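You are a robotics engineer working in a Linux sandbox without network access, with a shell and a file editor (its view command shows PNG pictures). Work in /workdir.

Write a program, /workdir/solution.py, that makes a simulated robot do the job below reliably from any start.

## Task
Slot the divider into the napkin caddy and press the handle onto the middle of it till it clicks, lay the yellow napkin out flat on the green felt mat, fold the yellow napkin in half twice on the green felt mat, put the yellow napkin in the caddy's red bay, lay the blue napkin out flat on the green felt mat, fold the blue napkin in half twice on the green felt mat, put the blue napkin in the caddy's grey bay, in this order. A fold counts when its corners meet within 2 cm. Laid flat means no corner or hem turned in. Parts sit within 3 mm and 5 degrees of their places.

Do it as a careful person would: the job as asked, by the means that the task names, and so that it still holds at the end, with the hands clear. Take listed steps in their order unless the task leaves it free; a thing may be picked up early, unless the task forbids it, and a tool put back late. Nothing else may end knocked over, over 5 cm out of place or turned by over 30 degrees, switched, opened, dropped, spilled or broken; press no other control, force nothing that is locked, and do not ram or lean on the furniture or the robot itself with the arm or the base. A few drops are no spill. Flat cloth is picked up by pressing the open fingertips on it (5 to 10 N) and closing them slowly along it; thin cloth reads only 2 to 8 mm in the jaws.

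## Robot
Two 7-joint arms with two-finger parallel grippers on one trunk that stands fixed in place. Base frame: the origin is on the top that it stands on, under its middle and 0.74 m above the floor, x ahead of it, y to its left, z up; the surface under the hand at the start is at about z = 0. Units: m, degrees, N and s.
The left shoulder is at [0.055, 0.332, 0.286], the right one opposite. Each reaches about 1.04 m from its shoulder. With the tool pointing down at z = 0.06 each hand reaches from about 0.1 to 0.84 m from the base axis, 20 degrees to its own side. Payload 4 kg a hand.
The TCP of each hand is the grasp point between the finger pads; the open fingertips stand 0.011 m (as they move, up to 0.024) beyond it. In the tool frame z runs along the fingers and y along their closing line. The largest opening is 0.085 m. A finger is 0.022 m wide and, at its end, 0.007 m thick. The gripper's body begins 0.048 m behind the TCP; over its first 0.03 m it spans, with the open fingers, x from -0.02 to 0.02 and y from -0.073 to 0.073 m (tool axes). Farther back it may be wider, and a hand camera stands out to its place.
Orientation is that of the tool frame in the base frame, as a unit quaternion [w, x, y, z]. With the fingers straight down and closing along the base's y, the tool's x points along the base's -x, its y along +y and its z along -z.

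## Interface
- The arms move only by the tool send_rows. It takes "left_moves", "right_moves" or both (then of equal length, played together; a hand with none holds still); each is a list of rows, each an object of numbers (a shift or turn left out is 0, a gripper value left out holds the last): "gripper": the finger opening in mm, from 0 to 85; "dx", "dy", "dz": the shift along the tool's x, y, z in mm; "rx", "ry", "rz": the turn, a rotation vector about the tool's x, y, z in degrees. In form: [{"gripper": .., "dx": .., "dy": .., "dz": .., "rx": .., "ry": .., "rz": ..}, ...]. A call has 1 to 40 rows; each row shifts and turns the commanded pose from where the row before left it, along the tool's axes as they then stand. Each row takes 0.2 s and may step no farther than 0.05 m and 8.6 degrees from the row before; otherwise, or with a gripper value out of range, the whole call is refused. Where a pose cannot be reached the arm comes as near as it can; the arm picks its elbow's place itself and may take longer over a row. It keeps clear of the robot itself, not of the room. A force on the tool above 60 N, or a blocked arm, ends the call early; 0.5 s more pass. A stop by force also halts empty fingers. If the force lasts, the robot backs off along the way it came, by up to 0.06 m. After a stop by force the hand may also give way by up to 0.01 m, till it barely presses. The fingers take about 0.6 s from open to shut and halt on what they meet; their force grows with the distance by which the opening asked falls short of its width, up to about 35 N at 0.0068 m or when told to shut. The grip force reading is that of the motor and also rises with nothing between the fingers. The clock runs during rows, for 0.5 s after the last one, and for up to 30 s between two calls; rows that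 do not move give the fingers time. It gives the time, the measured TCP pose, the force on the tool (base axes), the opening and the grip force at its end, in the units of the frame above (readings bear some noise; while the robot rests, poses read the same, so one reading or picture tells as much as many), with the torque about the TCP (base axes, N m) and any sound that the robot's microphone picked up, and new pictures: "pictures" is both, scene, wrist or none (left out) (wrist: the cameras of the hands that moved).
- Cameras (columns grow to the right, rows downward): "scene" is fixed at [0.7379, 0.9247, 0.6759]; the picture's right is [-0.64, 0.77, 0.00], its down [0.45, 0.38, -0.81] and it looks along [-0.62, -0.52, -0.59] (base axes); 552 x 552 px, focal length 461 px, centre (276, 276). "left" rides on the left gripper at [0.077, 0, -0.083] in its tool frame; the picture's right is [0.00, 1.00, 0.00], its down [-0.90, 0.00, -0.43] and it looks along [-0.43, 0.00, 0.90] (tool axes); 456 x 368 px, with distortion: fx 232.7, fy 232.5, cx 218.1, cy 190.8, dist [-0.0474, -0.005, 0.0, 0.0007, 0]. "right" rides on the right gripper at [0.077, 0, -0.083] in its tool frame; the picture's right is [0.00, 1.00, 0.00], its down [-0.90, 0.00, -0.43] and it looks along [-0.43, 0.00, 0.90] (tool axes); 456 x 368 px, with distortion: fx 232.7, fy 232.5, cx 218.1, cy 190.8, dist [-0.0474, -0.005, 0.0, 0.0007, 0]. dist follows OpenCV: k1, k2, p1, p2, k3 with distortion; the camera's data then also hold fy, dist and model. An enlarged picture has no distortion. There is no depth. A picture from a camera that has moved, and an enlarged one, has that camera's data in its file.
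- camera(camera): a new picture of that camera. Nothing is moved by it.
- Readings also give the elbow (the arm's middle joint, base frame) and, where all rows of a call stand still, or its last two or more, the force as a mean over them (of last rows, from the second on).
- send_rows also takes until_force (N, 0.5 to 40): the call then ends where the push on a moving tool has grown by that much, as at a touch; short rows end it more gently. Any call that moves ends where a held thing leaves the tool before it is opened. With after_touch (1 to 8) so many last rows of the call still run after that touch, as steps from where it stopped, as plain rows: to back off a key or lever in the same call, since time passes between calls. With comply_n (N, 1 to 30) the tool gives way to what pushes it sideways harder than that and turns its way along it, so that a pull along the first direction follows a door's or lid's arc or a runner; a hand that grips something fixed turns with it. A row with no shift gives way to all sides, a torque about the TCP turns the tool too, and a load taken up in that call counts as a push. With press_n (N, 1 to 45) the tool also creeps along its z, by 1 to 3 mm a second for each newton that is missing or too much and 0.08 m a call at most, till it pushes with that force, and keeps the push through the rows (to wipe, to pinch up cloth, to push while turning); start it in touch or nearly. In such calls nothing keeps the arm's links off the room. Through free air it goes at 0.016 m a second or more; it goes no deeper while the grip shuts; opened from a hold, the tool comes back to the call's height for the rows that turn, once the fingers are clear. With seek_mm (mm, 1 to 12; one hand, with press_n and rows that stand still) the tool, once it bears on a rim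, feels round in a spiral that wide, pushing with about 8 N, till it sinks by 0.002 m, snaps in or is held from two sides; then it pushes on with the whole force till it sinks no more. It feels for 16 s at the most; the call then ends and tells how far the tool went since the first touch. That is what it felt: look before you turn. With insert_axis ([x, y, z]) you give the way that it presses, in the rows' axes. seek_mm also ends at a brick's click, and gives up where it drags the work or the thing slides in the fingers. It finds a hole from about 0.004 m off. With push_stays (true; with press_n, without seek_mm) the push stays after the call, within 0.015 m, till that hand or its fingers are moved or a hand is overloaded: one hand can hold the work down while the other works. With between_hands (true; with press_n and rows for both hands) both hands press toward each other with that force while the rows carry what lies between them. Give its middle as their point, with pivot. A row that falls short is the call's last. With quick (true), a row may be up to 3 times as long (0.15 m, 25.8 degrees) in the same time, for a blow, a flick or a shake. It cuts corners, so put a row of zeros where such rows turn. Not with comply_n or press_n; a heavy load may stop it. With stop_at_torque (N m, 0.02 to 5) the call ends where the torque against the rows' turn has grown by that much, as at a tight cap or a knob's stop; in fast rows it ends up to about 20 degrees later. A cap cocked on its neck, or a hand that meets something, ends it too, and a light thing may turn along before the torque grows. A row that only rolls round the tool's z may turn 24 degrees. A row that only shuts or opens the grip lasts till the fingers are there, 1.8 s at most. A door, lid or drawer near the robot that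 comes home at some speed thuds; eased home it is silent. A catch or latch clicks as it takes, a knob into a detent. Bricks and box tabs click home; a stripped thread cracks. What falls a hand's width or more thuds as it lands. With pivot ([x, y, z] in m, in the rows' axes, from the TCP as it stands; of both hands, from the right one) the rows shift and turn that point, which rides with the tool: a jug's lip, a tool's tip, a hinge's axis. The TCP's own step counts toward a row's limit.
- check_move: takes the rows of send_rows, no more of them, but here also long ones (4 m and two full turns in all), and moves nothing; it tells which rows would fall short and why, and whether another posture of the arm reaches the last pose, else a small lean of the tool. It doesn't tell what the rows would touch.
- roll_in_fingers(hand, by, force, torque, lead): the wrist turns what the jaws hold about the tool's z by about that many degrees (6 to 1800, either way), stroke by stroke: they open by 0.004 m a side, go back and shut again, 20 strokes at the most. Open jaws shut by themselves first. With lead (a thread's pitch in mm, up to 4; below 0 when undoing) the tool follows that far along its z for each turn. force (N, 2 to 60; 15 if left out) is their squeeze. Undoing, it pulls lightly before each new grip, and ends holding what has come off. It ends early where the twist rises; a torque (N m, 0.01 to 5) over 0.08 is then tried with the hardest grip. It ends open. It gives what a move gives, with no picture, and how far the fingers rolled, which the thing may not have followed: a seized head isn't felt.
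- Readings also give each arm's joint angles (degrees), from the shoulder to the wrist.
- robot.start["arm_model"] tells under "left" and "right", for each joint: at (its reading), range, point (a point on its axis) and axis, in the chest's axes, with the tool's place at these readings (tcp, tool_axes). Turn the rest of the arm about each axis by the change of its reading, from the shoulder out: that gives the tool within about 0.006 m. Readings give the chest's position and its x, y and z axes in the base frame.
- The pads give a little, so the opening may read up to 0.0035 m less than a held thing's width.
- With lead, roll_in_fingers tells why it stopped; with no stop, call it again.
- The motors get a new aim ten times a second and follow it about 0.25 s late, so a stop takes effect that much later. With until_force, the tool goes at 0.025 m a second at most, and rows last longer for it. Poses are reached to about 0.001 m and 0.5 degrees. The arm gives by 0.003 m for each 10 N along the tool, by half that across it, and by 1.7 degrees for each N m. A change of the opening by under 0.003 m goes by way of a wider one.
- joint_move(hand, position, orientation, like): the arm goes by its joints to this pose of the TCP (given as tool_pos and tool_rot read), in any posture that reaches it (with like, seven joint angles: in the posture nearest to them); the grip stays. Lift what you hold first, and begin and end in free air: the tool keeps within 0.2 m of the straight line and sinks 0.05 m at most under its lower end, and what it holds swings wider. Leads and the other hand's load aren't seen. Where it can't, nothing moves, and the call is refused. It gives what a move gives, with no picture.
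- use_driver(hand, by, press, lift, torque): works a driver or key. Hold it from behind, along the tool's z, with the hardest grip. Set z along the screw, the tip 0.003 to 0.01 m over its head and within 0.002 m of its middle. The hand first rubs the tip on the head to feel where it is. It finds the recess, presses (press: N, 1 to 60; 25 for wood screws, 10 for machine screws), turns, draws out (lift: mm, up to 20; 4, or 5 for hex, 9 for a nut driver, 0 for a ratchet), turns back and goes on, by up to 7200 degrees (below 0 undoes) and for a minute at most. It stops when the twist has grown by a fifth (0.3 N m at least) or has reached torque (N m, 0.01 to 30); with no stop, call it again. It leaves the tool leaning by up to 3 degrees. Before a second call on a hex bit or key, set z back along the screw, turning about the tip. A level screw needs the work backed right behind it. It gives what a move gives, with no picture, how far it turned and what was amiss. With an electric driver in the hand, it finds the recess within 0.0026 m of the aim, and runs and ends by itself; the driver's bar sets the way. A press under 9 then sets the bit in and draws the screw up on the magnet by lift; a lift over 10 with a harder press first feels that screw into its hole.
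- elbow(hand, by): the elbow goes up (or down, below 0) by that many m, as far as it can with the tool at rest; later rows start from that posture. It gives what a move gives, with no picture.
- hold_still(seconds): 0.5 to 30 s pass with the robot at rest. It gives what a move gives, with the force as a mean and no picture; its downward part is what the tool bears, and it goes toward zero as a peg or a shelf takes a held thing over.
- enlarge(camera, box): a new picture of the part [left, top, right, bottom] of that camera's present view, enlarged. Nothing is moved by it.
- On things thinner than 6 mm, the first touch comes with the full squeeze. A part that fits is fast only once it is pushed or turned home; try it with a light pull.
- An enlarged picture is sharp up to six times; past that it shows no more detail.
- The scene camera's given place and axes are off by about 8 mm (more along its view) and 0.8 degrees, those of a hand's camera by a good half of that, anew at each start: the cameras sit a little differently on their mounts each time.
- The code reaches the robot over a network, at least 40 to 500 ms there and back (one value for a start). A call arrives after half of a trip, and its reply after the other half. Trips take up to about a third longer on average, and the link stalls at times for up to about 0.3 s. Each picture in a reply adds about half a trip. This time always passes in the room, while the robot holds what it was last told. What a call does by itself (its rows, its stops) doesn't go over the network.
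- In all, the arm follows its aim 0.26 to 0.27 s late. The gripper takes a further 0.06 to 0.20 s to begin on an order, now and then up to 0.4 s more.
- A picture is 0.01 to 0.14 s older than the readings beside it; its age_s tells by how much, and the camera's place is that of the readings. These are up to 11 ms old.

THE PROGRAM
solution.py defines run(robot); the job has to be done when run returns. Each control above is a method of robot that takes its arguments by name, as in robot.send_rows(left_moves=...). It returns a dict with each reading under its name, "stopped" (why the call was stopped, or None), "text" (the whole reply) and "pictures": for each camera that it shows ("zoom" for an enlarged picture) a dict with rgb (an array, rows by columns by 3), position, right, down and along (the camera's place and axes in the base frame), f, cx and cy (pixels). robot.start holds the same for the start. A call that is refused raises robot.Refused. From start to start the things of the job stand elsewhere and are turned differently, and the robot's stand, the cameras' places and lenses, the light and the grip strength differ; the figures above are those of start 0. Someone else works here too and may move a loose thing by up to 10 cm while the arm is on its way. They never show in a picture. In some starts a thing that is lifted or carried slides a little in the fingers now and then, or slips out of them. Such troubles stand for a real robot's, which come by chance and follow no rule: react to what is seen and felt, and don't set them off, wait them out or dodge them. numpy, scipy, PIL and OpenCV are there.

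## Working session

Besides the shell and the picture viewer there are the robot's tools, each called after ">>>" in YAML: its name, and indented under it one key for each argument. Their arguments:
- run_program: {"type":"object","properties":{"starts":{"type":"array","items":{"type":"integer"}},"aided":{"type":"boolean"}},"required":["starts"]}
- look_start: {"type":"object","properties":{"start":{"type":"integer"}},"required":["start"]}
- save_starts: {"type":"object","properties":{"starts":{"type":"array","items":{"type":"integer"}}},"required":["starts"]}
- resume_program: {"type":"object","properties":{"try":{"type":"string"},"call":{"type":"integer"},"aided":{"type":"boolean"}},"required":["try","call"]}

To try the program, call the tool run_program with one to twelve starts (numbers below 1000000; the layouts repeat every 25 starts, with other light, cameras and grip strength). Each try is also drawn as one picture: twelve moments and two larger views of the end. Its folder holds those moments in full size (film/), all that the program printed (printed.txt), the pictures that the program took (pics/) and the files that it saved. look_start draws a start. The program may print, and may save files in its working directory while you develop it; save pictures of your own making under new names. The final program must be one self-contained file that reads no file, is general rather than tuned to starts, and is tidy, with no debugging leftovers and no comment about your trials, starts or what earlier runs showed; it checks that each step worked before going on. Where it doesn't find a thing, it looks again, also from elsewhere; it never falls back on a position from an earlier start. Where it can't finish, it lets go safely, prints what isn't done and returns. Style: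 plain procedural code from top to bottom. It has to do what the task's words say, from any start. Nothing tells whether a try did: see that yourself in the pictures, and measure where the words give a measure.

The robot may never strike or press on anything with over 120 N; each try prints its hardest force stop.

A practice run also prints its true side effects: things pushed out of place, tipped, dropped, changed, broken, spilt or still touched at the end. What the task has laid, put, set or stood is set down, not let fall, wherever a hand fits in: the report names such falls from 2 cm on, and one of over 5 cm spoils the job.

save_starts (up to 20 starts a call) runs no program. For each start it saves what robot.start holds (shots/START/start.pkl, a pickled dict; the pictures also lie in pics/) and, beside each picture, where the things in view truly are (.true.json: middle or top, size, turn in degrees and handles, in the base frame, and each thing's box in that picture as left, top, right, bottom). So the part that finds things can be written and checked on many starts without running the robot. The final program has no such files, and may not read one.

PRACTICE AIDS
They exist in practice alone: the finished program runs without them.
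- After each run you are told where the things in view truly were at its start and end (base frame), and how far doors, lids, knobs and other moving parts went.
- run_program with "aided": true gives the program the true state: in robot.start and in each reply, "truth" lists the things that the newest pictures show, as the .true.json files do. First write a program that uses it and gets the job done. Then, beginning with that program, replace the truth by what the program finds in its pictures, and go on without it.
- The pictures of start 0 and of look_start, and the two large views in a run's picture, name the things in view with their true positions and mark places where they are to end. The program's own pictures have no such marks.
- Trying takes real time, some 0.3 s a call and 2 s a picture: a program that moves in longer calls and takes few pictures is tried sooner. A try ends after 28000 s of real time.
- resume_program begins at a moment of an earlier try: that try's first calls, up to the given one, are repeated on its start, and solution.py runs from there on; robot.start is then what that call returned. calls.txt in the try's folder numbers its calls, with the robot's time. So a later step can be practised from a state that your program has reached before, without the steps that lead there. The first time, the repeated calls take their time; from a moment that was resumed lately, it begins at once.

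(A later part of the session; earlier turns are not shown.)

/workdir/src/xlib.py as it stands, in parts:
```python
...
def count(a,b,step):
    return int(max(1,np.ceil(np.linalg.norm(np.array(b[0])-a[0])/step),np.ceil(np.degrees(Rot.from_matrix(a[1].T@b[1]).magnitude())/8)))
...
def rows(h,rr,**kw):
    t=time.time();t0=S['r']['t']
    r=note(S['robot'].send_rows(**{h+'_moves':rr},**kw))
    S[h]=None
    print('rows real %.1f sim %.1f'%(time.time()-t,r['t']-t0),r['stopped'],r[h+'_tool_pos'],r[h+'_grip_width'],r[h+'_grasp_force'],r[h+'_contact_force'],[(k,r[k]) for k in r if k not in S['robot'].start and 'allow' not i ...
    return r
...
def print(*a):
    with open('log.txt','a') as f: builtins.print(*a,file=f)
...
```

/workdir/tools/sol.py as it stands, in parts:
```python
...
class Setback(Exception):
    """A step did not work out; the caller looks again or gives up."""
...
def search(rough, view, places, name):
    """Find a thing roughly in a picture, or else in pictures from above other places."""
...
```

>>> run_program:
  starts: [300,301,303,304,305,307,309,310,312,313,318,323]
  aided: true

```text
start 300: the program ran to its end; ended at 306 s after 115 calls; force stops 0; side effects: none; picture: runs/040_start300/film.png
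truly, at the start (base frame, m): napkin caddy middle [0.174, 0.669, 0.02], turned -87.0 degrees; caddy divider middle [0.259, 0.673, 0.044], turned -87.0 degrees; caddy handle middle [0.084, 0.664, 0.017], turned -77.0 degrees; yellow napkin middle [0.368, 0.111, 0.013], its own corners [[0.335, 0.021, 0.001], [0.419, 0.082, 0.001], [0.322, 0.215, 0.004], [0.301, 0.093, 0.001]], 34% lying open; green felt mat top [0.25, 0.375, 0.003], turned 90.0 degrees; caddy's red bay top [0.083, 0.664, 0.006], turned -87.0 degrees; blue napkin middle [0.113, 0.09, 0.017], its own corners [[0.11, 0.062, 0.001], [0.029, 0.131, 0.016], [0.061, 0.197, 0.007], [0.239, 0.081, 0.001]], 37% lying open; caddy's grey bay top [0.265, 0.674, 0.006], turned -87.0 degrees; teal sock middle [0.27, -0.11, 0.004], its own corners (two of the hem, then the upper outer ends) [[0.413, -0.142, 0.005], [0.276, -0.044, 0.005], [0.119, -0.122, 0.006], [0.147, -0.172, 0.007]], the middle of its top edge [0.299, -0.114, 0.001], 100% lying open; teal sock middle [0.27, -0.215, 0.004], its own corners (two of the hem, then the upper outer ends) [[0.413, -0.247, 0.005], [0.276, -0.149, 0.005], [0.119, -0.227, 0.006], [0.147, -0.277, 0.007]], the middle of its top edge [0.299, -0.219, 0.001], 100% lying open
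truly, at the end (base frame, m): napkin caddy middle [0.174, 0.669, 0.02], turned -87.0 degrees; caddy divider middle [0.259, 0.673, 0.044], turned -87.0 degrees; caddy handle middle [0.084, 0.664, 0.017], turned -77.0 degrees; yellow napkin middle [0.34, 0.379, 0.004], its own corners [[0.262, 0.245, 0.006], [0.467, 0.246, 0.001], [0.459, 0.517, 0.001], [0.258, 0.507, 0.026]], 83% lying open; green felt mat top [0.25, 0.375, 0.003], turned 90.0 degrees; caddy's red bay top [0.083, 0.664, 0.006], turned -87.0 degrees; blue napkin middle [0.113, 0.09, 0.017], its own corners [[0.11, 0.062, 0.001], [0.029, 0.131, 0.016], [0.061, 0.197, 0.007], [0.239, 0.081, 0.001]], 37% lying open; caddy's grey bay top [0.265, 0.674, 0.006], turned -87.0 degrees
Setback: no clear way for the arms
Setback: the left hand has no cloth

start 301: the program ran to its end; ended at 164 s after 63 calls; force stops 0; side effects: none; picture: runs/040_start301/film.png
truly, at the start (base frame, m): napkin caddy middle [0.131, 0.664, 0.02], turned -84.0 degrees; caddy divider middle [0.215, 0.674, 0.044], turned -84.0 degrees; caddy handle middle [0.041, 0.655, 0.017], turned -74.0 degrees; yellow napkin middle [0.398, 0.154, 0.018], its own corners [[0.379, 0.054, 0.001], [0.441, 0.123, 0.001], [0.346, 0.256, 0.007], [0.353, 0.126, 0.001]], 31% lying open; green felt mat top [0.25, 0.375, 0.003], turned 90.0 degrees; caddy's red bay top [0.041, 0.654, 0.006], turned -84.0 degrees; blue napkin middle [0.13, 0.07, 0.017], its own corners [[0.137, 0.017, 0.001], [0.049, 0.093, 0.01], [0.035, 0.152, 0.002], [0.24, 0.125, 0.001]], 39% lying open; caddy's grey bay top [0.221, 0.674, 0.006], turned -84.0 degrees; teal sock middle [0.27, -0.11, 0.004], its own corners (two of the hem,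 then the upper outer ends) [[0.413, -0.142, 0.005], [0.276, -0.044, 0.005], [0.119, -0.122, 0.006], [0.147, -0.172, 0.007]], the middle of its top edge [0.299, -0.114, 0.001], 100% lying open; teal sock middle [0.27, -0.215, 0.004], its own corners (two of the hem, then the upper outer ends) [[0.413, -0.247, 0.005], [0.276, -0.149, 0.005], [0.119, -0.227, 0.006], [0.147, -0.277, 0.007]], the middle of its top edge [0.299, -0.219, 0.001], 100% lying open
truly, at the end (base frame, m): napkin caddy middle [0.131, 0.664, 0.02], turned -84.0 degrees; caddy divider middle [0.215, 0.674, 0.044], turned -84.0 degrees; caddy handle middle [0.041, 0.655, 0.017], turned -74.0 degrees; yellow napkin middle [0.165, 0.734, 0.057], its own corners [[0.178, 0.661, 0.047], [0.166, 0.743, 0.038], [0.137, 0.744, 0.041], [0.182, 0.677, 0.018]], 18% lying open; green felt mat top [0.25, 0.375, 0.003], turned 90.0 degrees; caddy's red bay top [0.041, 0.654, 0.006], turned -84.0 degrees; blue napkin middle [0.288, 0.362, 0.004], its own corners [[0.442, 0.484, 0.008], [0.404, 0.214, 0.004], [0.132, 0.245, 0.008], [0.169, 0.508, 0.004]], 97% lying open; caddy's grey bay top [0.221, 0.674, 0.006], turned -84.0 degrees; teal sock middle [0.27, -0.11, 0.004], its own corners (two of the hem, then the upper outer ends) [[0.413, -0.142, 0.005], [0.276, -0.044, 0.005], [0.119, -0.122, 0.006], [0.147, -0.172, 0.007]], the middle of its top edge [0.299, -0.114, 0.001], 100% lying open; teal sock middle [0.27, -0.215, 0.004], its own corners (two of the hem, then the upper outer ends) [[0.413, -0.247, 0.005], [0.276, -0.149, 0.005], [0.119, -0.227, 0.006], [0.147, -0.277, 0.007]], the middle of its top edge [0.299, -0.219, 0.001], 100% lying open

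start 303: the program ran to its end; ended at 316 s after 110 calls; force stops 0; side effects: none; picture: runs/040_start303/film.png
truly, at the start (base frame, m): napkin caddy middle [0.216, 0.725, 0.02], turned 90.0 degrees; caddy divider middle [0.131, 0.726, 0.044], turned 90.0 degrees; caddy handle middle [0.306, 0.725, 0.017], turned 100.0 degrees; yellow napkin middle [0.381, 0.18, 0.02], its own corners [[0.356, 0.071, 0.001], [0.432, 0.139, 0.002], [0.328, 0.29, 0.006], [0.326, 0.157, 0.001]], 28% lying open; green felt mat top [0.25, 0.425, 0.003], turned 90.0 degrees; caddy's red bay top [0.307, 0.725, 0.006], turned 90.0 degrees; blue napkin middle [0.108, 0.119, 0.017], its own corners [[0.115, 0.084, 0.01], [0.019, 0.133, 0.009], [0.034, 0.212, 0.003], [0.212, 0.145, 0.001]], 37% lying open; caddy's grey bay top [0.126, 0.726, 0.006], turned 90.0 degrees; teal sock middle [0.27, -0.06, 0.004], its own corners (two of the hem, then the upper outer ends) [[0.413, -0.092, 0.005], [0.276, 0.006, 0.005], [0.119, -0.072, 0.006], [0.147, -0.122, 0.007]], the middle of its top edge [0.299, -0.064, 0.001], 100% lying open; teal sock middle [0.27, -0.165, 0.004], its own corners (two of the hem, then the upper outer ends) [[0.413, -0.197, 0.005], [0.276, -0.099, 0.005], [0.119, -0.177, 0.006], [0.147, -0.227, 0.007]], the middle of its top edge [0.299, -0.169, 0.001], 100% lying open
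truly, at the end (base frame, m): napkin caddy middle [0.216, 0.725, 0.02], turned 90.0 degrees; caddy divider middle [0.131, 0.726, 0.044], turned 90.0 degrees; caddy handle middle [0.306, 0.725, 0.017], turned 100.0 degrees; yellow napkin middle [0.274, 0.769, 0.043], its own corners [[0.221, 0.731, 0.011], [0.312, 0.794, 0.007], [0.281, 0.777, 0.007], [0.215, 0.75, 0.007]], 16% lying open; green felt mat top [0.25, 0.425, 0.003], turned 90.0 degrees; caddy's red bay top [0.307, 0.725, 0.006], turned 90.0 degrees; blue napkin middle [0.212, 0.345, 0.013], its own corners [[0.306, 0.259, 0.004], [0.317, 0.47, 0.013], [0.173, 0.469, 0.011], [0.161, 0.242, 0.031]], 51% lying open; caddy's grey bay top [0.126, 0.726, 0.006], turned 90.0 degrees; teal sock middle [0.27, -0.06, 0.004], its own corners (two of the hem, then the upper outer ends) [[0.413, -0.092, 0.005], [0.276, 0.006, 0.005], [0.119, -0.072, 0.006], [0.147, -0.122, 0.007]], the middle of its top edge [0.299, -0.064, 0.001], 100% lying open; teal sock middle [0.27, -0.165, 0.004], its own corners (two of the hem, then the upper outer ends) [[0.413, -0.197, 0.005], [0.276, -0.099, 0.005], [0.119, -0.177, 0.006], [0.147, -0.227, 0.007]], the middle of its top edge [0.299, -0.169, 0.001], 100% lying open

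start 304: the program ran to its end; ended at 56 s after 21 calls; force stops 0; side effects: none; picture: runs/040_start304/film.png
truly, at the start (base frame, m): napkin caddy middle [0.16, 0.679, 0.02], turned 91.0 degrees; caddy divider middle [0.075, 0.677, 0.044], turned 91.0 degrees; caddy handle middle [0.25, 0.68, 0.017], turned 101.0 degrees; yellow napkin middle [0.388, 0.102, 0.017], its own corners [[0.371, 0.003, 0.002], [0.428, 0.071, 0.001], [0.337, 0.21, 0.007], [0.329, 0.079, 0.001]], 30% lying open; green felt mat top [0.25, 0.375, 0.003], turned 90.0 degrees; caddy's red bay top [0.251, 0.68, 0.006], turned 91.0 degrees; blue napkin middle [0.15, 0.084, 0.017], its own corners [[0.162, 0.036, 0.001], [0.067, 0.104, 0.007], [0.095, 0.207, 0.005], [0.259, 0.091, 0.001]], 38% lying open; caddy's grey bay top [0.069, 0.677, 0.006], turned 91.0 degrees; teal sock middle [0.27, -0.11, 0.004], its own corners (two of the hem, then the upper outer ends) [[0.413, -0.142, 0.005], [0.276, -0.044, 0.005], [0.119, -0.122, 0.006], [0.147, -0.172, 0.007]], the middle of its top edge [0.299, -0.114, 0.001], 100% lying open; teal sock middle [0.27, -0.215, 0.004], its own corners (two of the hem, then the upper outer ends) [[0.413, -0.247, 0.005], [0.276, -0.149, 0.005], [0.119, -0.227, 0.006], [0.147, -0.277, 0.007]], the middle of its top edge [0.299, -0.219, 0.001], 100% lying open
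truly, at the end (base frame, m): napkin caddy middle [0.16, 0.679, 0.02], turned 91.0 degrees; caddy divider middle [0.075, 0.677, 0.044], turned 91.0 degrees; caddy handle middle [0.25, 0.68, 0.017], turned 101.0 degrees; yellow napkin middle [0.388, 0.102, 0.017], its own corners [[0.371, 0.003, 0.002], [0.428, 0.071, 0.001], [0.337, 0.21, 0.007], [0.329, 0.079, 0.001]], 30% lying open; green felt mat top [0.25, 0.375, 0.003], turned 90.0 degrees; caddy's red bay top [0.251, 0.68, 0.006], turned 91.0 degrees; blue napkin middle [0.15, 0.084, 0.017], its own corners [[0.162, 0.036, 0.001], [0.067, 0.104, 0.007], [0.095, 0.207, 0.005], [0.259, 0.091, 0.001]], 38% lying open; teal sock middle [0.27, -0.11, 0.004], its own corners (two of the hem, then the upper outer ends) [[0.413, -0.142, 0.005], [0.276, -0.044, 0.005], [0.119, -0.122, 0.006], [0.147, -0.172, 0.007]], the middle of its top edge [0.299, -0.114, 0.001], 100% lying open; teal sock middle [0.27, -0.215, 0.004], its own corners (two of the hem, then the upper outer ends) [[0.413, -0.247, 0.005], [0.276, -0.149, 0.005], [0.119, -0.227, 0.006], [0.147, -0.277, 0.007]], the middle of its top edge [0.299, -0.219, 0.001], 100% lying open

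start 305: the program ran to its end; ended at 303 s after 96 calls; force stops 0; side effects: none; picture: runs/040_start305/film.png
truly, at the start (base frame, m): napkin caddy middle [0.213, 0.721, 0.02], turned 91.0 degrees; caddy divider middle [0.128, 0.719, 0.044], turned 91.0 degrees; caddy handle middle [0.303, 0.722, 0.017], turned 101.0 degrees; yellow napkin middle [0.325, 0.15, 0.016], its own corners [[0.305, 0.053, 0.001], [0.35, 0.122, 0.001], [0.27, 0.259, 0.005], [0.267, 0.125, 0.001]], 30% lying open; green felt mat top [0.2, 0.425, 0.003], turned 90.0 degrees; caddy's red bay top [0.304, 0.722, 0.006], turned 91.0 degrees; blue napkin middle [0.069, 0.118, 0.018], its own corners [[0.088, 0.096, 0.01], [-0.014, 0.076, 0.029], [-0.027, 0.206, 0.001], [0.171, 0.178, 0.001]], 37% lying open; caddy's grey bay top [0.122, 0.719, 0.006], turned 91.0 degrees; teal sock middle [0.22, -0.06, 0.004], its own corners (two of the hem, then the upper outer ends) [[0.363, -0.092, 0.005], [0.226, 0.006, 0.005], [0.069, -0.072, 0.006], [0.097, -0.122, 0.007]], the middle of its top edge [0.249, -0.064, 0.001], 100% lying open; teal sock middle [0.22, -0.165, 0.004], its own corners (two of the hem, then the upper outer ends) [[0.363, -0.197, 0.005], [0.226, -0.099, 0.005], [0.069, -0.177, 0.006], [0.097, -0.227, 0.007]], the middle of its top edge [0.249, -0.169, 0.001], 100% lying open
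truly, at the end (base frame, m): napkin caddy middle [0.213, 0.721, 0.02], turned 91.0 degrees; caddy divider middle [0.128, 0.719, 0.044], turned 91.0 degrees; caddy handle middle [0.303, 0.722, 0.017], turned 101.0 degrees; yellow napkin middle [0.17, 0.388, 0.017], its own corners [[0.271, 0.416, 0.012], [0.166, 0.505, 0.004], [0.179, 0.34, 0.005], [0.136, 0.256, 0.004]], 29% lying open; green felt mat top [0.2, 0.425, 0.003], turned 90.0 degrees; caddy's red bay top [0.304, 0.722, 0.006], turned 91.0 degrees; blue napkin middle [0.069, 0.118, 0.018], its own corners [[0.088, 0.096, 0.01], [-0.014, 0.076, 0.029], [-0.027, 0.206, 0.001], [0.171, 0.178, 0.001]], 37% lying open; caddy's grey bay top [0.122, 0.719, 0.006], turned 91.0 degrees; teal sock middle [0.22, -0.06, 0.004], its own corners (two of the hem, then the upper outer ends) [[0.363, -0.092, 0.005], [0.226, 0.006, 0.005], [0.069, -0.072, 0.006], [0.097, -0.122, 0.007]], the middle of its top edge [0.249, -0.064, 0.001], 100% lying open; teal sock middle [0.22, -0.165, 0.004], its own corners (two of the hem, then the upper outer ends) [[0.363, -0.197, 0.005], [0.226, -0.099, 0.005], [0.069, -0.177, 0.006], [0.097, -0.227, 0.007]], the middle of its top edge [0.249, -0.169, 0.001], 100% lying open
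Setback: no clear way for the arms

start 307: the program ran to its end; ended at 309 s after 117 calls; force stops 0; side effects: none; picture: runs/040_start307/film.png
truly, at the start (base frame, m): napkin caddy middle [0.258, 0.663, 0.02], turned 94.0 degrees; caddy divider middle [0.173, 0.658, 0.044], turned 94.0 degrees; caddy handle middle [0.348, 0.669, 0.017], turned 104.0 degrees; yellow napkin middle [0.366, 0.165, 0.017], its own corners [[0.359, 0.057, 0.001], [0.417, 0.141, 0.001], [0.299, 0.26, 0.006], [0.309, 0.14, 0.001]], 32% lying open; green felt mat top [0.25, 0.375, 0.003], turned 90.0 degrees; caddy's red bay top [0.349, 0.669, 0.006], turned 94.0 degrees; blue napkin middle [0.119, 0.102, 0.016], its own corners [[0.093, 0.046, 0.001], [0.04, 0.152, 0.012], [0.089, 0.209, 0.004], [0.217, 0.113, 0.001]], 36% lying open; caddy's grey bay top [0.168, 0.658, 0.006], turned 94.0 degrees; teal sock middle [0.27, -0.11, 0.004], its own corners (two of the hem, then the upper outer ends) [[0.413, -0.142, 0.005], [0.276, -0.044, 0.005], [0.119, -0.122, 0.006], [0.147, -0.172, 0.007]], the middle of its top edge [0.299, -0.114, 0.001], 100% lying open; teal sock middle [0.27, -0.215, 0.004], its own corners (two of the hem, then the upper outer ends) [[0.413, -0.247, 0.005], [0.276, -0.149, 0.005], [0.119, -0.227, 0.006], [0.147, -0.277, 0.007]], the middle of its top edge [0.299, -0.219, 0.001], 100% lying open
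truly, at the end (base frame, m): napkin caddy middle [0.258, 0.663, 0.02], turned 94.0 degrees; caddy divider middle [0.173, 0.658, 0.044], turned 94.0 degrees; caddy handle middle [0.348, 0.669, 0.017], turned 104.0 degrees; yellow napkin middle [0.27, 0.377, 0.004], its own corners [[0.128, 0.241, 0.004], [0.405, 0.238, 0.004], [0.406, 0.514, 0.01], [0.13, 0.512, 0.004]], 96% lying open; green felt mat top [0.25, 0.375, 0.003], turned 90.0 degrees; caddy's red bay top [0.349, 0.669, 0.006], turned 94.0 degrees; blue napkin middle [0.119, 0.102, 0.016], its own corners [[0.093, 0.046, 0.001], [0.04, 0.152, 0.012], [0.089, 0.209, 0.004], [0.217, 0.113, 0.001]], 36% lying open; caddy's grey bay top [0.168, 0.658, 0.006], turned 94.0 degrees; teal sock middle [0.27, -0.11, 0.004], its own corners (two of the hem, then the upper outer ends) [[0.413, -0.142, 0.005], [0.276, -0.044, 0.005], [0.119, -0.122, 0.006], [0.147, -0.172, 0.007]], the middle of its top edge [0.299, -0.114, 0.001], 100% lying open
Setback: stopped in row 4 (right hand): the held thing left the tool; the commanded pose is now the measured one

start 309: the program ran to its end; ended at 330 s after 114 calls; force stops 0; side effects: none; picture: runs/040_start309/film.png
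truly, at the start (base frame, m): napkin caddy middle [0.144, 0.731, 0.02], turned 91.0 degrees; caddy divider middle [0.059, 0.729, 0.044], turned 91.0 degrees; caddy handle middle [0.234, 0.733, 0.017], turned 101.0 degrees; yellow napkin middle [0.332, 0.2, 0.017], its own corners [[0.347, 0.098, 0.001], [0.402, 0.176, 0.001], [0.246, 0.298, 0.006], [0.27, 0.15, 0.001]], 28% lying open; green felt mat top [0.2, 0.425, 0.003], turned 90.0 degrees; caddy's red bay top [0.235, 0.733, 0.006], turned 91.0 degrees; blue napkin middle [0.082, 0.12, 0.016], its own corners [[0.096, 0.099, 0.004], [-0.004, 0.131, 0.008], [0.003, 0.216, 0.001], [0.193, 0.161, 0.001]], 37% lying open; caddy's grey bay top [0.054, 0.729, 0.006], turned 91.0 degrees; teal sock middle [0.22, -0.06, 0.004], its own corners (two of the hem, then the upper outer ends) [[0.363, -0.092, 0.005], [0.226, 0.006, 0.005], [0.069, -0.072, 0.006], [0.097, -0.122, 0.007]], the middle of its top edge [0.249, -0.064, 0.001], 100% lying open; teal sock middle [0.22, -0.165, 0.004], its own corners (two of the hem, then the upper outer ends) [[0.363, -0.197, 0.005], [0.226, -0.099, 0.005], [0.069, -0.177, 0.006], [0.097, -0.227, 0.007]], the middle of its top edge [0.249, -0.169, 0.001], 100% lying open
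truly, at the end (base frame, m): napkin caddy middle [0.144, 0.731, 0.02], turned 91.0 degrees; caddy divider middle [0.059, 0.729, 0.044], turned 91.0 degrees; caddy handle middle [0.234, 0.733, 0.017], turned 101.0 degrees; yellow napkin middle [0.239, 0.376, 0.007], its own corners [[0.387, 0.48, 0.007], [0.346, 0.338, 0.004], [0.153, 0.269, 0.01], [0.117, 0.507, 0.012]], 73% lying open; green felt mat top [0.2, 0.425, 0.003], turned 90.0 degrees; caddy's red bay top [0.235, 0.733, 0.006], turned 91.0 degrees; blue napkin middle [0.082, 0.119, 0.016], its own corners [[0.096, 0.099, 0.003], [-0.005, 0.131, 0.008], [0.003, 0.216, 0.001], [0.193, 0.161, 0.001]], 37% lying open; caddy's grey bay top [0.054, 0.729, 0.006], turned 91.0 degrees; teal sock middle [0.22, -0.06, 0.004], its own corners (two of the hem, then the upper outer ends) [[0.363, -0.092, 0.005], [0.226, 0.006, 0.005], [0.069, -0.072, 0.006], [0.097, -0.122, 0.007]], the middle of its top edge [0.249, -0.064, 0.001], 100% lying open; teal sock middle [0.22, -0.165, 0.004], its own corners (two of the hem, then the upper outer ends) [[0.363, -0.197, 0.005], [0.226, -0.099, 0.005], [0.069, -0.177, 0.006], [0.097, -0.227, 0.007]], the middle of its top edge [0.249, -0.169, 0.001], 100% lying open
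Setback: stopped in row 23 (left hand): the held thing left the tool; the commanded pose is now the measured one

start 310: the program ran to its end; ended at 301 s after 96 calls; force stops 0; side effects: none; picture: runs/040_start310/film.png
truly, at the start (base frame, m): napkin caddy middle [0.098, 0.705, 0.02], turned 87.0 degrees; caddy divider middle [0.014, 0.709, 0.044], turned 87.0 degrees; caddy handle middle [0.188, 0.7, 0.017], turned 97.0 degrees; yellow napkin middle [0.37, 0.168, 0.017], its own corners [[0.353, 0.068, 0.001], [0.415, 0.13, 0.001], [0.318, 0.276, 0.007], [0.304, 0.157, 0.001]], 30% lying open; green felt mat top [0.2, 0.425, 0.003], turned 90.0 degrees; caddy's red bay top [0.189, 0.7, 0.006], turned 87.0 degrees; blue napkin middle [0.054, 0.138, 0.017], its own corners [[0.043, 0.101, 0.004], [-0.028, 0.18, 0.005], [0.016, 0.257, 0.004], [0.159, 0.144, 0.001]], 35% lying open; caddy's grey bay top [0.008, 0.71, 0.006], turned 87.0 degrees; teal sock middle [0.22, -0.06, 0.004], its own corners (two of the hem, then the upper outer ends) [[0.363, -0.092, 0.005], [0.226, 0.006, 0.005], [0.069, -0.072, 0.006], [0.097, -0.122, 0.007]], the middle of its top edge [0.249, -0.064, 0.001], 100% lying open; teal sock middle [0.22, -0.165, 0.004], its own corners (two of the hem, then the upper outer ends) [[0.363, -0.197, 0.005], [0.226, -0.099, 0.005], [0.069, -0.177, 0.006], [0.097, -0.227, 0.007]], the middle of its top edge [0.249, -0.169, 0.001], 100% lying open
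truly, at the end (base frame, m): napkin caddy middle [0.098, 0.705, 0.02], turned 87.0 degrees; caddy divider middle [0.014, 0.709, 0.044], turned 87.0 degrees; caddy handle middle [0.188, 0.7, 0.017], turned 97.0 degrees; yellow napkin middle [0.192, 0.401, 0.009], its own corners [[0.15, 0.235, 0.001], [0.334, 0.386, 0.004], [0.089, 0.46, 0.008], [0.259, 0.455, 0.014]], 46% lying open; green felt mat top [0.2, 0.425, 0.003], turned 90.0 degrees; caddy's red bay top [0.189, 0.7, 0.006], turned 87.0 degrees; blue napkin middle [0.054, 0.138, 0.017], its own corners [[0.043, 0.101, 0.004], [-0.028, 0.18, 0.005], [0.016, 0.257, 0.004], [0.159, 0.144, 0.001]], 35% lying open; teal sock middle [0.22, -0.06, 0.004], its own corners (two of the hem, then the upper outer ends) [[0.363, -0.092, 0.005], [0.226, 0.006, 0.005], [0.069, -0.072, 0.006], [0.097, -0.122, 0.007]], the middle of its top edge [0.249, -0.064, 0.001], 100% lying open; teal sock middle [0.22, -0.165, 0.004], its own corners (two of the hem, then the upper outer ends) [[0.363, -0.197, 0.005], [0.226, -0.099, 0.005], [0.069, -0.177, 0.006], [0.097, -0.227, 0.007]], the middle of its top edge [0.249, -0.169, 0.001], 100% lying open

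start 312: the program ran to its end; ended at 294 s after 111 calls; force stops 0; side effects: none; picture: runs/040_start312/film.png
truly, at the start (base frame, m): napkin caddy middle [0.124, 0.73, 0.02], turned -82.0 degrees; caddy divider middle [0.208, 0.742, 0.044], turned -82.0 degrees; caddy handle middle [0.034, 0.718, 0.017], turned -72.0 degrees; yellow napkin middle [0.323, 0.159, 0.018], its own corners [[0.341, 0.05, 0.006], [0.364, 0.141, 0.001], [0.237, 0.251, 0.004], [0.269, 0.116, 0.001]], 27% lying open; green felt mat top [0.2, 0.425, 0.003], turned 90.0 degrees; caddy's red bay top [0.034, 0.718, 0.006], turned -82.0 degrees; blue napkin middle [0.039, 0.126, 0.015], its own corners [[0.047, 0.109, 0.004], [-0.054, 0.132, 0.023], [-0.053, 0.214, 0.001], [0.138, 0.17, 0.001]], 37% lying open; caddy's grey bay top [0.213, 0.743, 0.006], turned -82.0 degrees; teal sock middle [0.22, -0.06, 0.004], its own corners (two of the hem, then the upper outer ends) [[0.363, -0.092, 0.005], [0.226, 0.006, 0.005], [0.069, -0.072, 0.006], [0.097, -0.122, 0.007]], the middle of its top edge [0.249, -0.064, 0.001], 100% lying open; teal sock middle [0.22, -0.165, 0.004], its own corners (two of the hem, then the upper outer ends) [[0.363, -0.197, 0.005], [0.226, -0.099, 0.005], [0.069, -0.177, 0.006], [0.097, -0.227, 0.007]], the middle of its top edge [0.249, -0.169, 0.001], 100% lying open
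truly, at the end (base frame, m): napkin caddy middle [0.124, 0.73, 0.02], turned -82.0 degrees; caddy divider middle [0.208, 0.742, 0.044], turned -82.0 degrees; caddy handle middle [0.034, 0.718, 0.017], turned -72.0 degrees; yellow napkin middle [0.136, 0.748, 0.036], its own corners [[0.191, 0.682, 0.02], [0.11, 0.744, 0.054], [0.185, 0.759, 0.056], [0.149, 0.759, 0.007]], 18% lying open; green felt mat top [0.2, 0.425, 0.003], turned 90.0 degrees; caddy's red bay top [0.034, 0.718, 0.006], turned -82.0 degrees; blue napkin middle [0.251, 0.391, 0.004], its own corners [[0.382, 0.246, 0.008], [0.127, 0.278, 0.019], [0.115, 0.533, 0.004], [0.393, 0.522, 0.004]], 99% lying open; caddy's grey bay top [0.213, 0.743, 0.006], turned -82.0 degrees; teal sock middle [0.22, -0.06, 0.004], its own corners (two of the hem, then the upper outer ends) [[0.363, -0.092, 0.005], [0.226, 0.006, 0.005], [0.069, -0.072, 0.006], [0.097, -0.122, 0.007]], the middle of its top edge [0.249, -0.064, 0.001], 100% lying open; teal sock middle [0.22, -0.165, 0.004], its own corners (two of the hem, then the upper outer ends) [[0.363, -0.197, 0.005], [0.226, -0.099, 0.005], [0.069, -0.177, 0.006], [0.097, -0.227, 0.007]], the middle of its top edge [0.249, -0.169, 0.001], 100% lying open
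Setback: the left hand has no cloth
Setback: no clear way for the arms

start 313: the program ran to its end; ended at 52 s after 22 calls; force stops 0; side effects: none; picture: runs/040_start313/film.png
truly, at the start (base frame, m): napkin caddy middle [0.215, 0.676, 0.02], turned 89.0 degrees; caddy divider middle [0.13, 0.677, 0.044], turned 89.0 degrees; caddy handle middle [0.305, 0.675, 0.017], turned 99.0 degrees; yellow napkin middle [0.362, 0.095, 0.017], its own corners [[0.347, 0.001, 0.003], [0.403, 0.069, 0.001], [0.3, 0.187, 0.005], [0.307, 0.047, 0.001]], 28% lying open; green felt mat top [0.25, 0.375, 0.003], turned 90.0 degrees; caddy's red bay top [0.305, 0.675, 0.006], turned 89.0 degrees; blue napkin middle [0.129, 0.114, 0.015], its own corners [[0.131, 0.057, 0.001], [0.037, 0.125, 0.001], [0.091, 0.262, 0.004], [0.218, 0.125, 0.001]], 41% lying open; caddy's grey bay top [0.124, 0.677, 0.006], turned 89.0 degrees; teal sock middle [0.27, -0.11, 0.004], its own corners (two of the hem, then the upper outer ends) [[0.413, -0.142, 0.005], [0.276, -0.044, 0.005], [0.119, -0.122, 0.006], [0.147, -0.172, 0.007]], the middle of its top edge [0.299, -0.114, 0.001], 100% lying open; teal sock middle [0.27, -0.215, 0.004], its own corners (two of the hem, then the upper outer ends) [[0.413, -0.247, 0.005], [0.276, -0.149, 0.005], [0.119, -0.227, 0.006], [0.147, -0.277, 0.007]], the middle of its top edge [0.299, -0.219, 0.001], 100% lying open
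truly, at the end (base frame, m): napkin caddy middle [0.215, 0.676, 0.02], turned 89.0 degrees; caddy divider middle [0.13, 0.677, 0.044], turned 89.0 degrees; caddy handle middle [0.305, 0.675, 0.017], turned 99.0 degrees; yellow napkin middle [0.362, 0.095, 0.017], its own corners [[0.347, 0.001, 0.003], [0.403, 0.069, 0.001], [0.3, 0.187, 0.005], [0.307, 0.047, 0.001]], 28% lying open; green felt mat top [0.25, 0.375, 0.003], turned 90.0 degrees; caddy's red bay top [0.305, 0.675, 0.006], turned 89.0 degrees; blue napkin middle [0.129, 0.114, 0.015], its own corners [[0.131, 0.057, 0.001], [0.037, 0.125, 0.001], [0.091, 0.262, 0.004], [0.218, 0.125, 0.001]], 41% lying open; caddy's grey bay top [0.124, 0.677, 0.006], turned 89.0 degrees; teal sock middle [0.27, -0.11, 0.004], its own corners (two of the hem, then the upper outer ends) [[0.413, -0.142, 0.005], [0.276, -0.044, 0.005], [0.119, -0.122, 0.006], [0.147, -0.172, 0.007]], the middle of its top edge [0.299, -0.114, 0.001], 100% lying open; teal sock middle [0.27, -0.215, 0.004], its own corners (two of the hem, then the upper outer ends) [[0.413, -0.247, 0.005], [0.276, -0.149, 0.005], [0.119, -0.227, 0.006], [0.147, -0.277, 0.007]], the middle of its top edge [0.299, -0.219, 0.001], 100% lying open

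start 318: the program ran to its end; ended at 327 s after 107 calls; force stops 0; side effects: none; picture: runs/040_start318/film.png
truly, at the start (base frame, m): napkin caddy middle [0.218, 0.711, 0.02], turned 90.0 degrees; caddy divider middle [0.133, 0.711, 0.044], turned 90.0 degrees; caddy handle middle [0.308, 0.711, 0.017], turned 100.0 degrees; yellow napkin middle [0.39, 0.143, 0.016], its own corners [[0.397, 0.05, 0.001], [0.466, 0.134, 0.001], [0.295, 0.218, 0.003], [0.326, 0.094, 0.001]], 32% lying open; green felt mat top [0.25, 0.425, 0.003], turned 90.0 degrees; caddy's red bay top [0.309, 0.711, 0.006], turned 90.0 degrees; blue napkin middle [0.151, 0.125, 0.019], its own corners [[0.159, 0.061, 0.001], [0.057, 0.135, 0.002], [0.085, 0.235, 0.006], [0.233, 0.148, 0.001]], 33% lying open; caddy's grey bay top [0.128, 0.711, 0.006], turned 90.0 degrees; teal sock middle [0.27, -0.06, 0.004], its own corners (two of the hem, then the upper outer ends) [[0.413, -0.092, 0.005], [0.276, 0.006, 0.005], [0.119, -0.072, 0.006], [0.147, -0.122, 0.007]], the middle of its top edge [0.299, -0.064, 0.001], 100% lying open; teal sock middle [0.27, -0.165, 0.004], its own corners (two of the hem, then the upper outer ends) [[0.413, -0.197, 0.005], [0.276, -0.099, 0.005], [0.119, -0.177, 0.006], [0.147, -0.227, 0.007]], the middle of its top edge [0.299, -0.169, 0.001], 100% lying open
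truly, at the end (base frame, m): napkin caddy middle [0.218, 0.711, 0.02], turned 90.0 degrees; caddy divider middle [0.133, 0.711, 0.044], turned 90.0 degrees; caddy handle middle [0.308, 0.711, 0.017], turned 100.0 degrees; yellow napkin middle [0.253, 0.755, 0.043], its own corners [[0.227, 0.713, 0.007], [0.274, 0.762, 0.013], [0.234, 0.778, 0.008], [0.236, 0.688, 0.014]], 19% lying open; green felt mat top [0.25, 0.425, 0.003], turned 90.0 degrees; caddy's red bay top [0.309, 0.711, 0.006], turned 90.0 degrees; blue napkin middle [0.174, 0.411, 0.009], its own corners [[0.163, 0.246, 0.003], [0.116, 0.489, 0.02], [0.298, 0.55, 0.015], [0.112, 0.45, 0.004]], 43% lying open; caddy's grey bay top [0.128, 0.711, 0.006], turned 90.0 degrees; teal sock middle [0.27, -0.06, 0.004], its own corners (two of the hem, then the upper outer ends) [[0.413, -0.092, 0.005], [0.276, 0.006, 0.005], [0.119, -0.072, 0.006], [0.147, -0.122, 0.007]], the middle of its top edge [0.299, -0.064, 0.001], 100% lying open; teal sock middle [0.27, -0.165, 0.004], its own corners (two of the hem, then the upper outer ends) [[0.413, -0.197, 0.005], [0.276, -0.099, 0.005], [0.119, -0.177, 0.006], [0.147, -0.227, 0.007]], the middle of its top edge [0.299, -0.169, 0.001], 100% lying open

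start 323: the program ran to its end; ended at 323 s after 120 calls; force stops 0; side effects: none; picture: runs/040_start323/film.png
truly, at the start (base frame, m): napkin caddy middle [0.179, 0.733, 0.02], turned 89.0 degrees; caddy divider middle [0.094, 0.735, 0.044], turned 89.0 degrees; caddy handle middle [0.269, 0.731, 0.017], turned 99.0 degrees; yellow napkin middle [0.332, 0.228, 0.018], its own corners [[0.328, 0.128, 0.002], [0.365, 0.202, 0.001], [0.273, 0.337, 0.007], [0.279, 0.2, 0.001]], 31% lying open; green felt mat top [0.2, 0.425, 0.003], turned 90.0 degrees; caddy's red bay top [0.27, 0.731, 0.006], turned 89.0 degrees; blue napkin middle [0.065, 0.148, 0.016], its own corners [[0.068, 0.134, 0.001], [-0.012, 0.195, 0.02], [0.013, 0.252, 0.003], [0.176, 0.157, 0.001]], 36% lying open; caddy's grey bay top [0.089, 0.735, 0.006], turned 89.0 degrees; teal sock middle [0.22, -0.06, 0.004], its own corners (two of the hem, then the upper outer ends) [[0.363, -0.092, 0.005], [0.226, 0.006, 0.005], [0.069, -0.072, 0.006], [0.097, -0.122, 0.007]], the middle of its top edge [0.249, -0.064, 0.001], 100% lying open; teal sock middle [0.22, -0.165, 0.004], its own corners (two of the hem, then the upper outer ends) [[0.363, -0.197, 0.005], [0.226, -0.099, 0.005], [0.069, -0.177, 0.006], [0.097, -0.227, 0.007]], the middle of its top edge [0.249, -0.169, 0.001], 100% lying open
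truly, at the end (base frame, m): napkin caddy middle [0.179, 0.733, 0.02], turned 89.0 degrees; caddy divider middle [0.094, 0.735, 0.044], turned 89.0 degrees; caddy handle middle [0.269, 0.731, 0.017], turned 99.0 degrees; yellow napkin middle [0.199, 0.378, 0.009], its own corners [[0.142, 0.557, 0.004], [0.309, 0.379, 0.013], [0.137, 0.194, 0.008], [0.313, 0.384, 0.004]], 43% lying open; green felt mat top [0.2, 0.425, 0.003], turned 90.0 degrees; caddy's red bay top [0.27, 0.731, 0.006], turned 89.0 degrees; blue napkin middle [0.065, 0.148, 0.016], its own corners [[0.068, 0.134, 0.001], [-0.012, 0.195, 0.02], [0.013, 0.252, 0.003], [0.176, 0.157, 0.001]], 36% lying open; teal sock middle [0.22, -0.06, 0.004], its own corners (two of the hem, then the upper outer ends) [[0.363, -0.092, 0.005], [0.226, 0.006, 0.005], [0.069, -0.072, 0.006], [0.097, -0.122, 0.007]], the middle of its top edge [0.249, -0.064, 0.001], 100% lying open
Setback: no clear way for the arms
Setback: no clear way for the arms
```

```bash
cd /workdir && cat > tools/sum.py <<'E'
import sys,glob,re,time
P=sys.argv[1] if len(sys.argv)>1 else sorted(glob.glob('/workdir/runs/*'))[-1].split('/')[-1][:3]
print(time.strftime('%T'))
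for r in sorted(glob.glob(f'/workdir/runs/{P}*')):
    out=[];last=None
    for l in open(r+'/log.txt'):
        m=re.match(r'\[(\d+) (\d+)s\] (\w+) ?(.*)',l)
        if not m: continue
        c,t,k,rest=m.groups();w=rest.split()
        if k=='share': out.append('|%s:%d%%g%d'%(c,100*float(w[0]),1000*float(w[2])))
        elif k=='choice': out.append(('P' if rest.count('array')==2 else 'T')+('x' if float(w[-1])>=60 else ''))
        elif k=='slide': out.append('S')
        elif k=='blue': out.append('BLUE' if w[0]=='1' else 'YEL')
        elif k=='ERROR': out.append('!'+rest.replace("Setback('the ",'')[:26]+'@'+'>'.join(x.split(':')[0][:8] for x in rest.split(' > ')[-3:]))
        elif k=='NOTE': out.append('{%s}'%rest)
        elif k=='MARK' and w[0] not in('look',): out.append('<%s %s %ss>'%(w[0],c,t))
    print(r.split('start')[-1],' '.join(out))
E
python3 tools/sum.py
```

```text
18:09:05
300 <survey 20 44s> YEL |25:31%g174 P |39:43%g132 P !Setback('no clear way for @open_up>spread_b>move |57:42%g160 P |70:41%g179 P |83:80%g44 S |91:84%g48 S |99:88%g33 S |107:87%g33 P !left hand has no cloth') f@spread_b>pinch>check_ho !yellow napkin does not com@Setback(>lay_flat
301 <survey 20 47s> BLUE |33:37%g153 P |47:73%g58 S |55:93%g17 S |63:98%g7 <flat 63 164s>
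303 <survey 21 50s> BLUE |34:36%g166 T |46:50%g117 P |59:48%g185 P |72:33%g189 P |86:33%g177 P |100:47%g170 P !blue napkin does not come @Setback(>lay_flat
304 <survey 20 51s> BLUE !TypeError("argument of typ@dump_yel>pinch>touch_do
305 <survey 21 54s> YEL |26:28%g183 T |39:47%g163 P |52:44%g197 P |65:60%g76 P |79:30%g185 P !Setback('no clear way for @pinch>touch_do>move |85:29%g158 P !yellow napkin does not com@Setback(>lay_flat
307 <survey 21 47s> YEL |26:29%g186 T |38:40%g135 P |51:50%g163 P |64:51%g112 P |77:52%g112 P !Setback('stopped in row 4 @spread_b>move>play |89:53%g115 P |103:84%g43 S |112:96%g6 S !yellow napkin does not com@Setback(>lay_flat
309 <survey 21 50s> YEL |26:26%g193 T |38:39%g135 P |50:42%g184 P !Setback('stopped in row 23@spread_b>move>play |64:55%g129 P |78:59%g97 P |90:50%g165 P |103:51%g148 P !yellow napkin does not com@Setback(>lay_flat
310 <survey 20 54s> YEL |25:28%g183 T |38:39%g193 P |51:51%g185 P |65:75%g72 S |73:74%g82 P |85:46%g147 P !yellow napkin does not com@Setback(>lay_flat
312 <survey 20 45s> BLUE |34:37%g153 Tx Tx Px Px Px Px T |46:36%g180 P !left hand has no cloth') f@spread_b>pinch>check_ho |56:35%g181 P !Setback('no clear way for @open_up>spread_b>move |72:42%g160 P |85:47%g175 P |98:84%g46 S |106:97%g9 S !blue napkin does not come @Setback(>lay_flat
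313 <survey 21 48s> BLUE !TypeError("argument of typ@dump_yel>pinch>touch_do
318 <survey 20 50s> BLUE |34:32%g153 T |46:38%g142 P |59:46%g191 P |72:33%g169 P |84:24%g227 P |97:38%g177 Px Px Px Px P !blue napkin does not come @Setback(>lay_flat
323 <survey 20 45s> YEL |25:29%g185 P |41:29%g195 T |52:32%g189 P !Setback('no clear way for @open_up>spread_b>move |68:29%g189 P |82:45%g139 T |94:47%g183 P |107:46%g153 P !Setback('no clear way for @open_up>spread_b>move !yellow napkin does not com@Setback(>lay_flat
```

```bash
cd /workdir && cat > tools/rows.py <<'E'
import sys,glob,cv2,numpy as np,re
# rows.py RUN width pattern starts...
P,w,pat=sys.argv[1],int(sys.argv[2]),sys.argv[3];rows=[]
for s in sys.argv[4:] or [r.split('start')[-1] for r in sorted(glob.glob(f'/workdir/runs/{P}_*'))]:
    s,*rg=s.split(':');F=[f for f in sorted(glob.glob(f'/workdir/runs/{P}_start{s}/d/*.png'),key=lambda f:int(f.split('/')[-1].split('_')[0])) if re.search(pat,f.split('/')[-1])]
    if rg: F=[f for f in F if int(rg[0])<=int(f.split('/')[-1].split('_')[0])<=int(rg[1])]
    T=[]
    for f in F:
        im=cv2.imread(f);k=w/max(im.shape[:2]);im=cv2.resize(im,None,fx=k,fy=k,interpolation=cv2.INTER_AREA);t=np.zeros((w,w,3),np.uint8);t[:im.shape[0],:im.shape[1]]=im[:w,:w]
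        cv2.putText(t,s+' '+f.split('/')[-1][:-4],(2,11),0,0.38,(255,0,255));T.append(t)
    rows.append(T)
n=min(max(map(len,rows)),1900//w)
if max(map(len,rows))<=n//2 or max(map(len,rows))*2<=1900//w: n=(1900//w)//max(map(len,rows))*max(map(len,rows));rows=[sum(rows,[])]
L=[T[i:i+n] for T in rows for i in range(0,len(T),n)];n=max(map(len,L))
cv2.imwrite('/workdir/view/a.png',np.vstack([np.hstack(T+[0*T[0]]*(n-len(T))) for T in L]))
E
python3 tools/rows.py 040 265 pick 303 305 307 309 318 323; grep -h "ERROR.*clear way" runs/040*/log.txt | cut -c1-160
```

```text
[46 125s] ERROR Setback('no clear way for the arms') attempt:1380 > flatten_once:1346 > open_up:1276 > spread_by_pair:1218 > move:266
[81 254s] ERROR Setback('no clear way for the arms') open_up:1276 > spread_by_pair:1208 > pinch:1162 > touch_down:1146 > move:266
[63 171s] ERROR Setback('no clear way for the arms') attempt:1380 > flatten_once:1346 > open_up:1276 > spread_by_pair:1218 > move:266
[59 154s] ERROR Setback('no clear way for the arms') attempt:1380 > flatten_once:1346 > open_up:1276 > spread_by_pair:1218 > move:266
[114 301s] ERROR Setback('no clear way for the arms') attempt:1380 > flatten_once:1346 > open_up:1276 > spread_by_pair:1218 > move:266
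```

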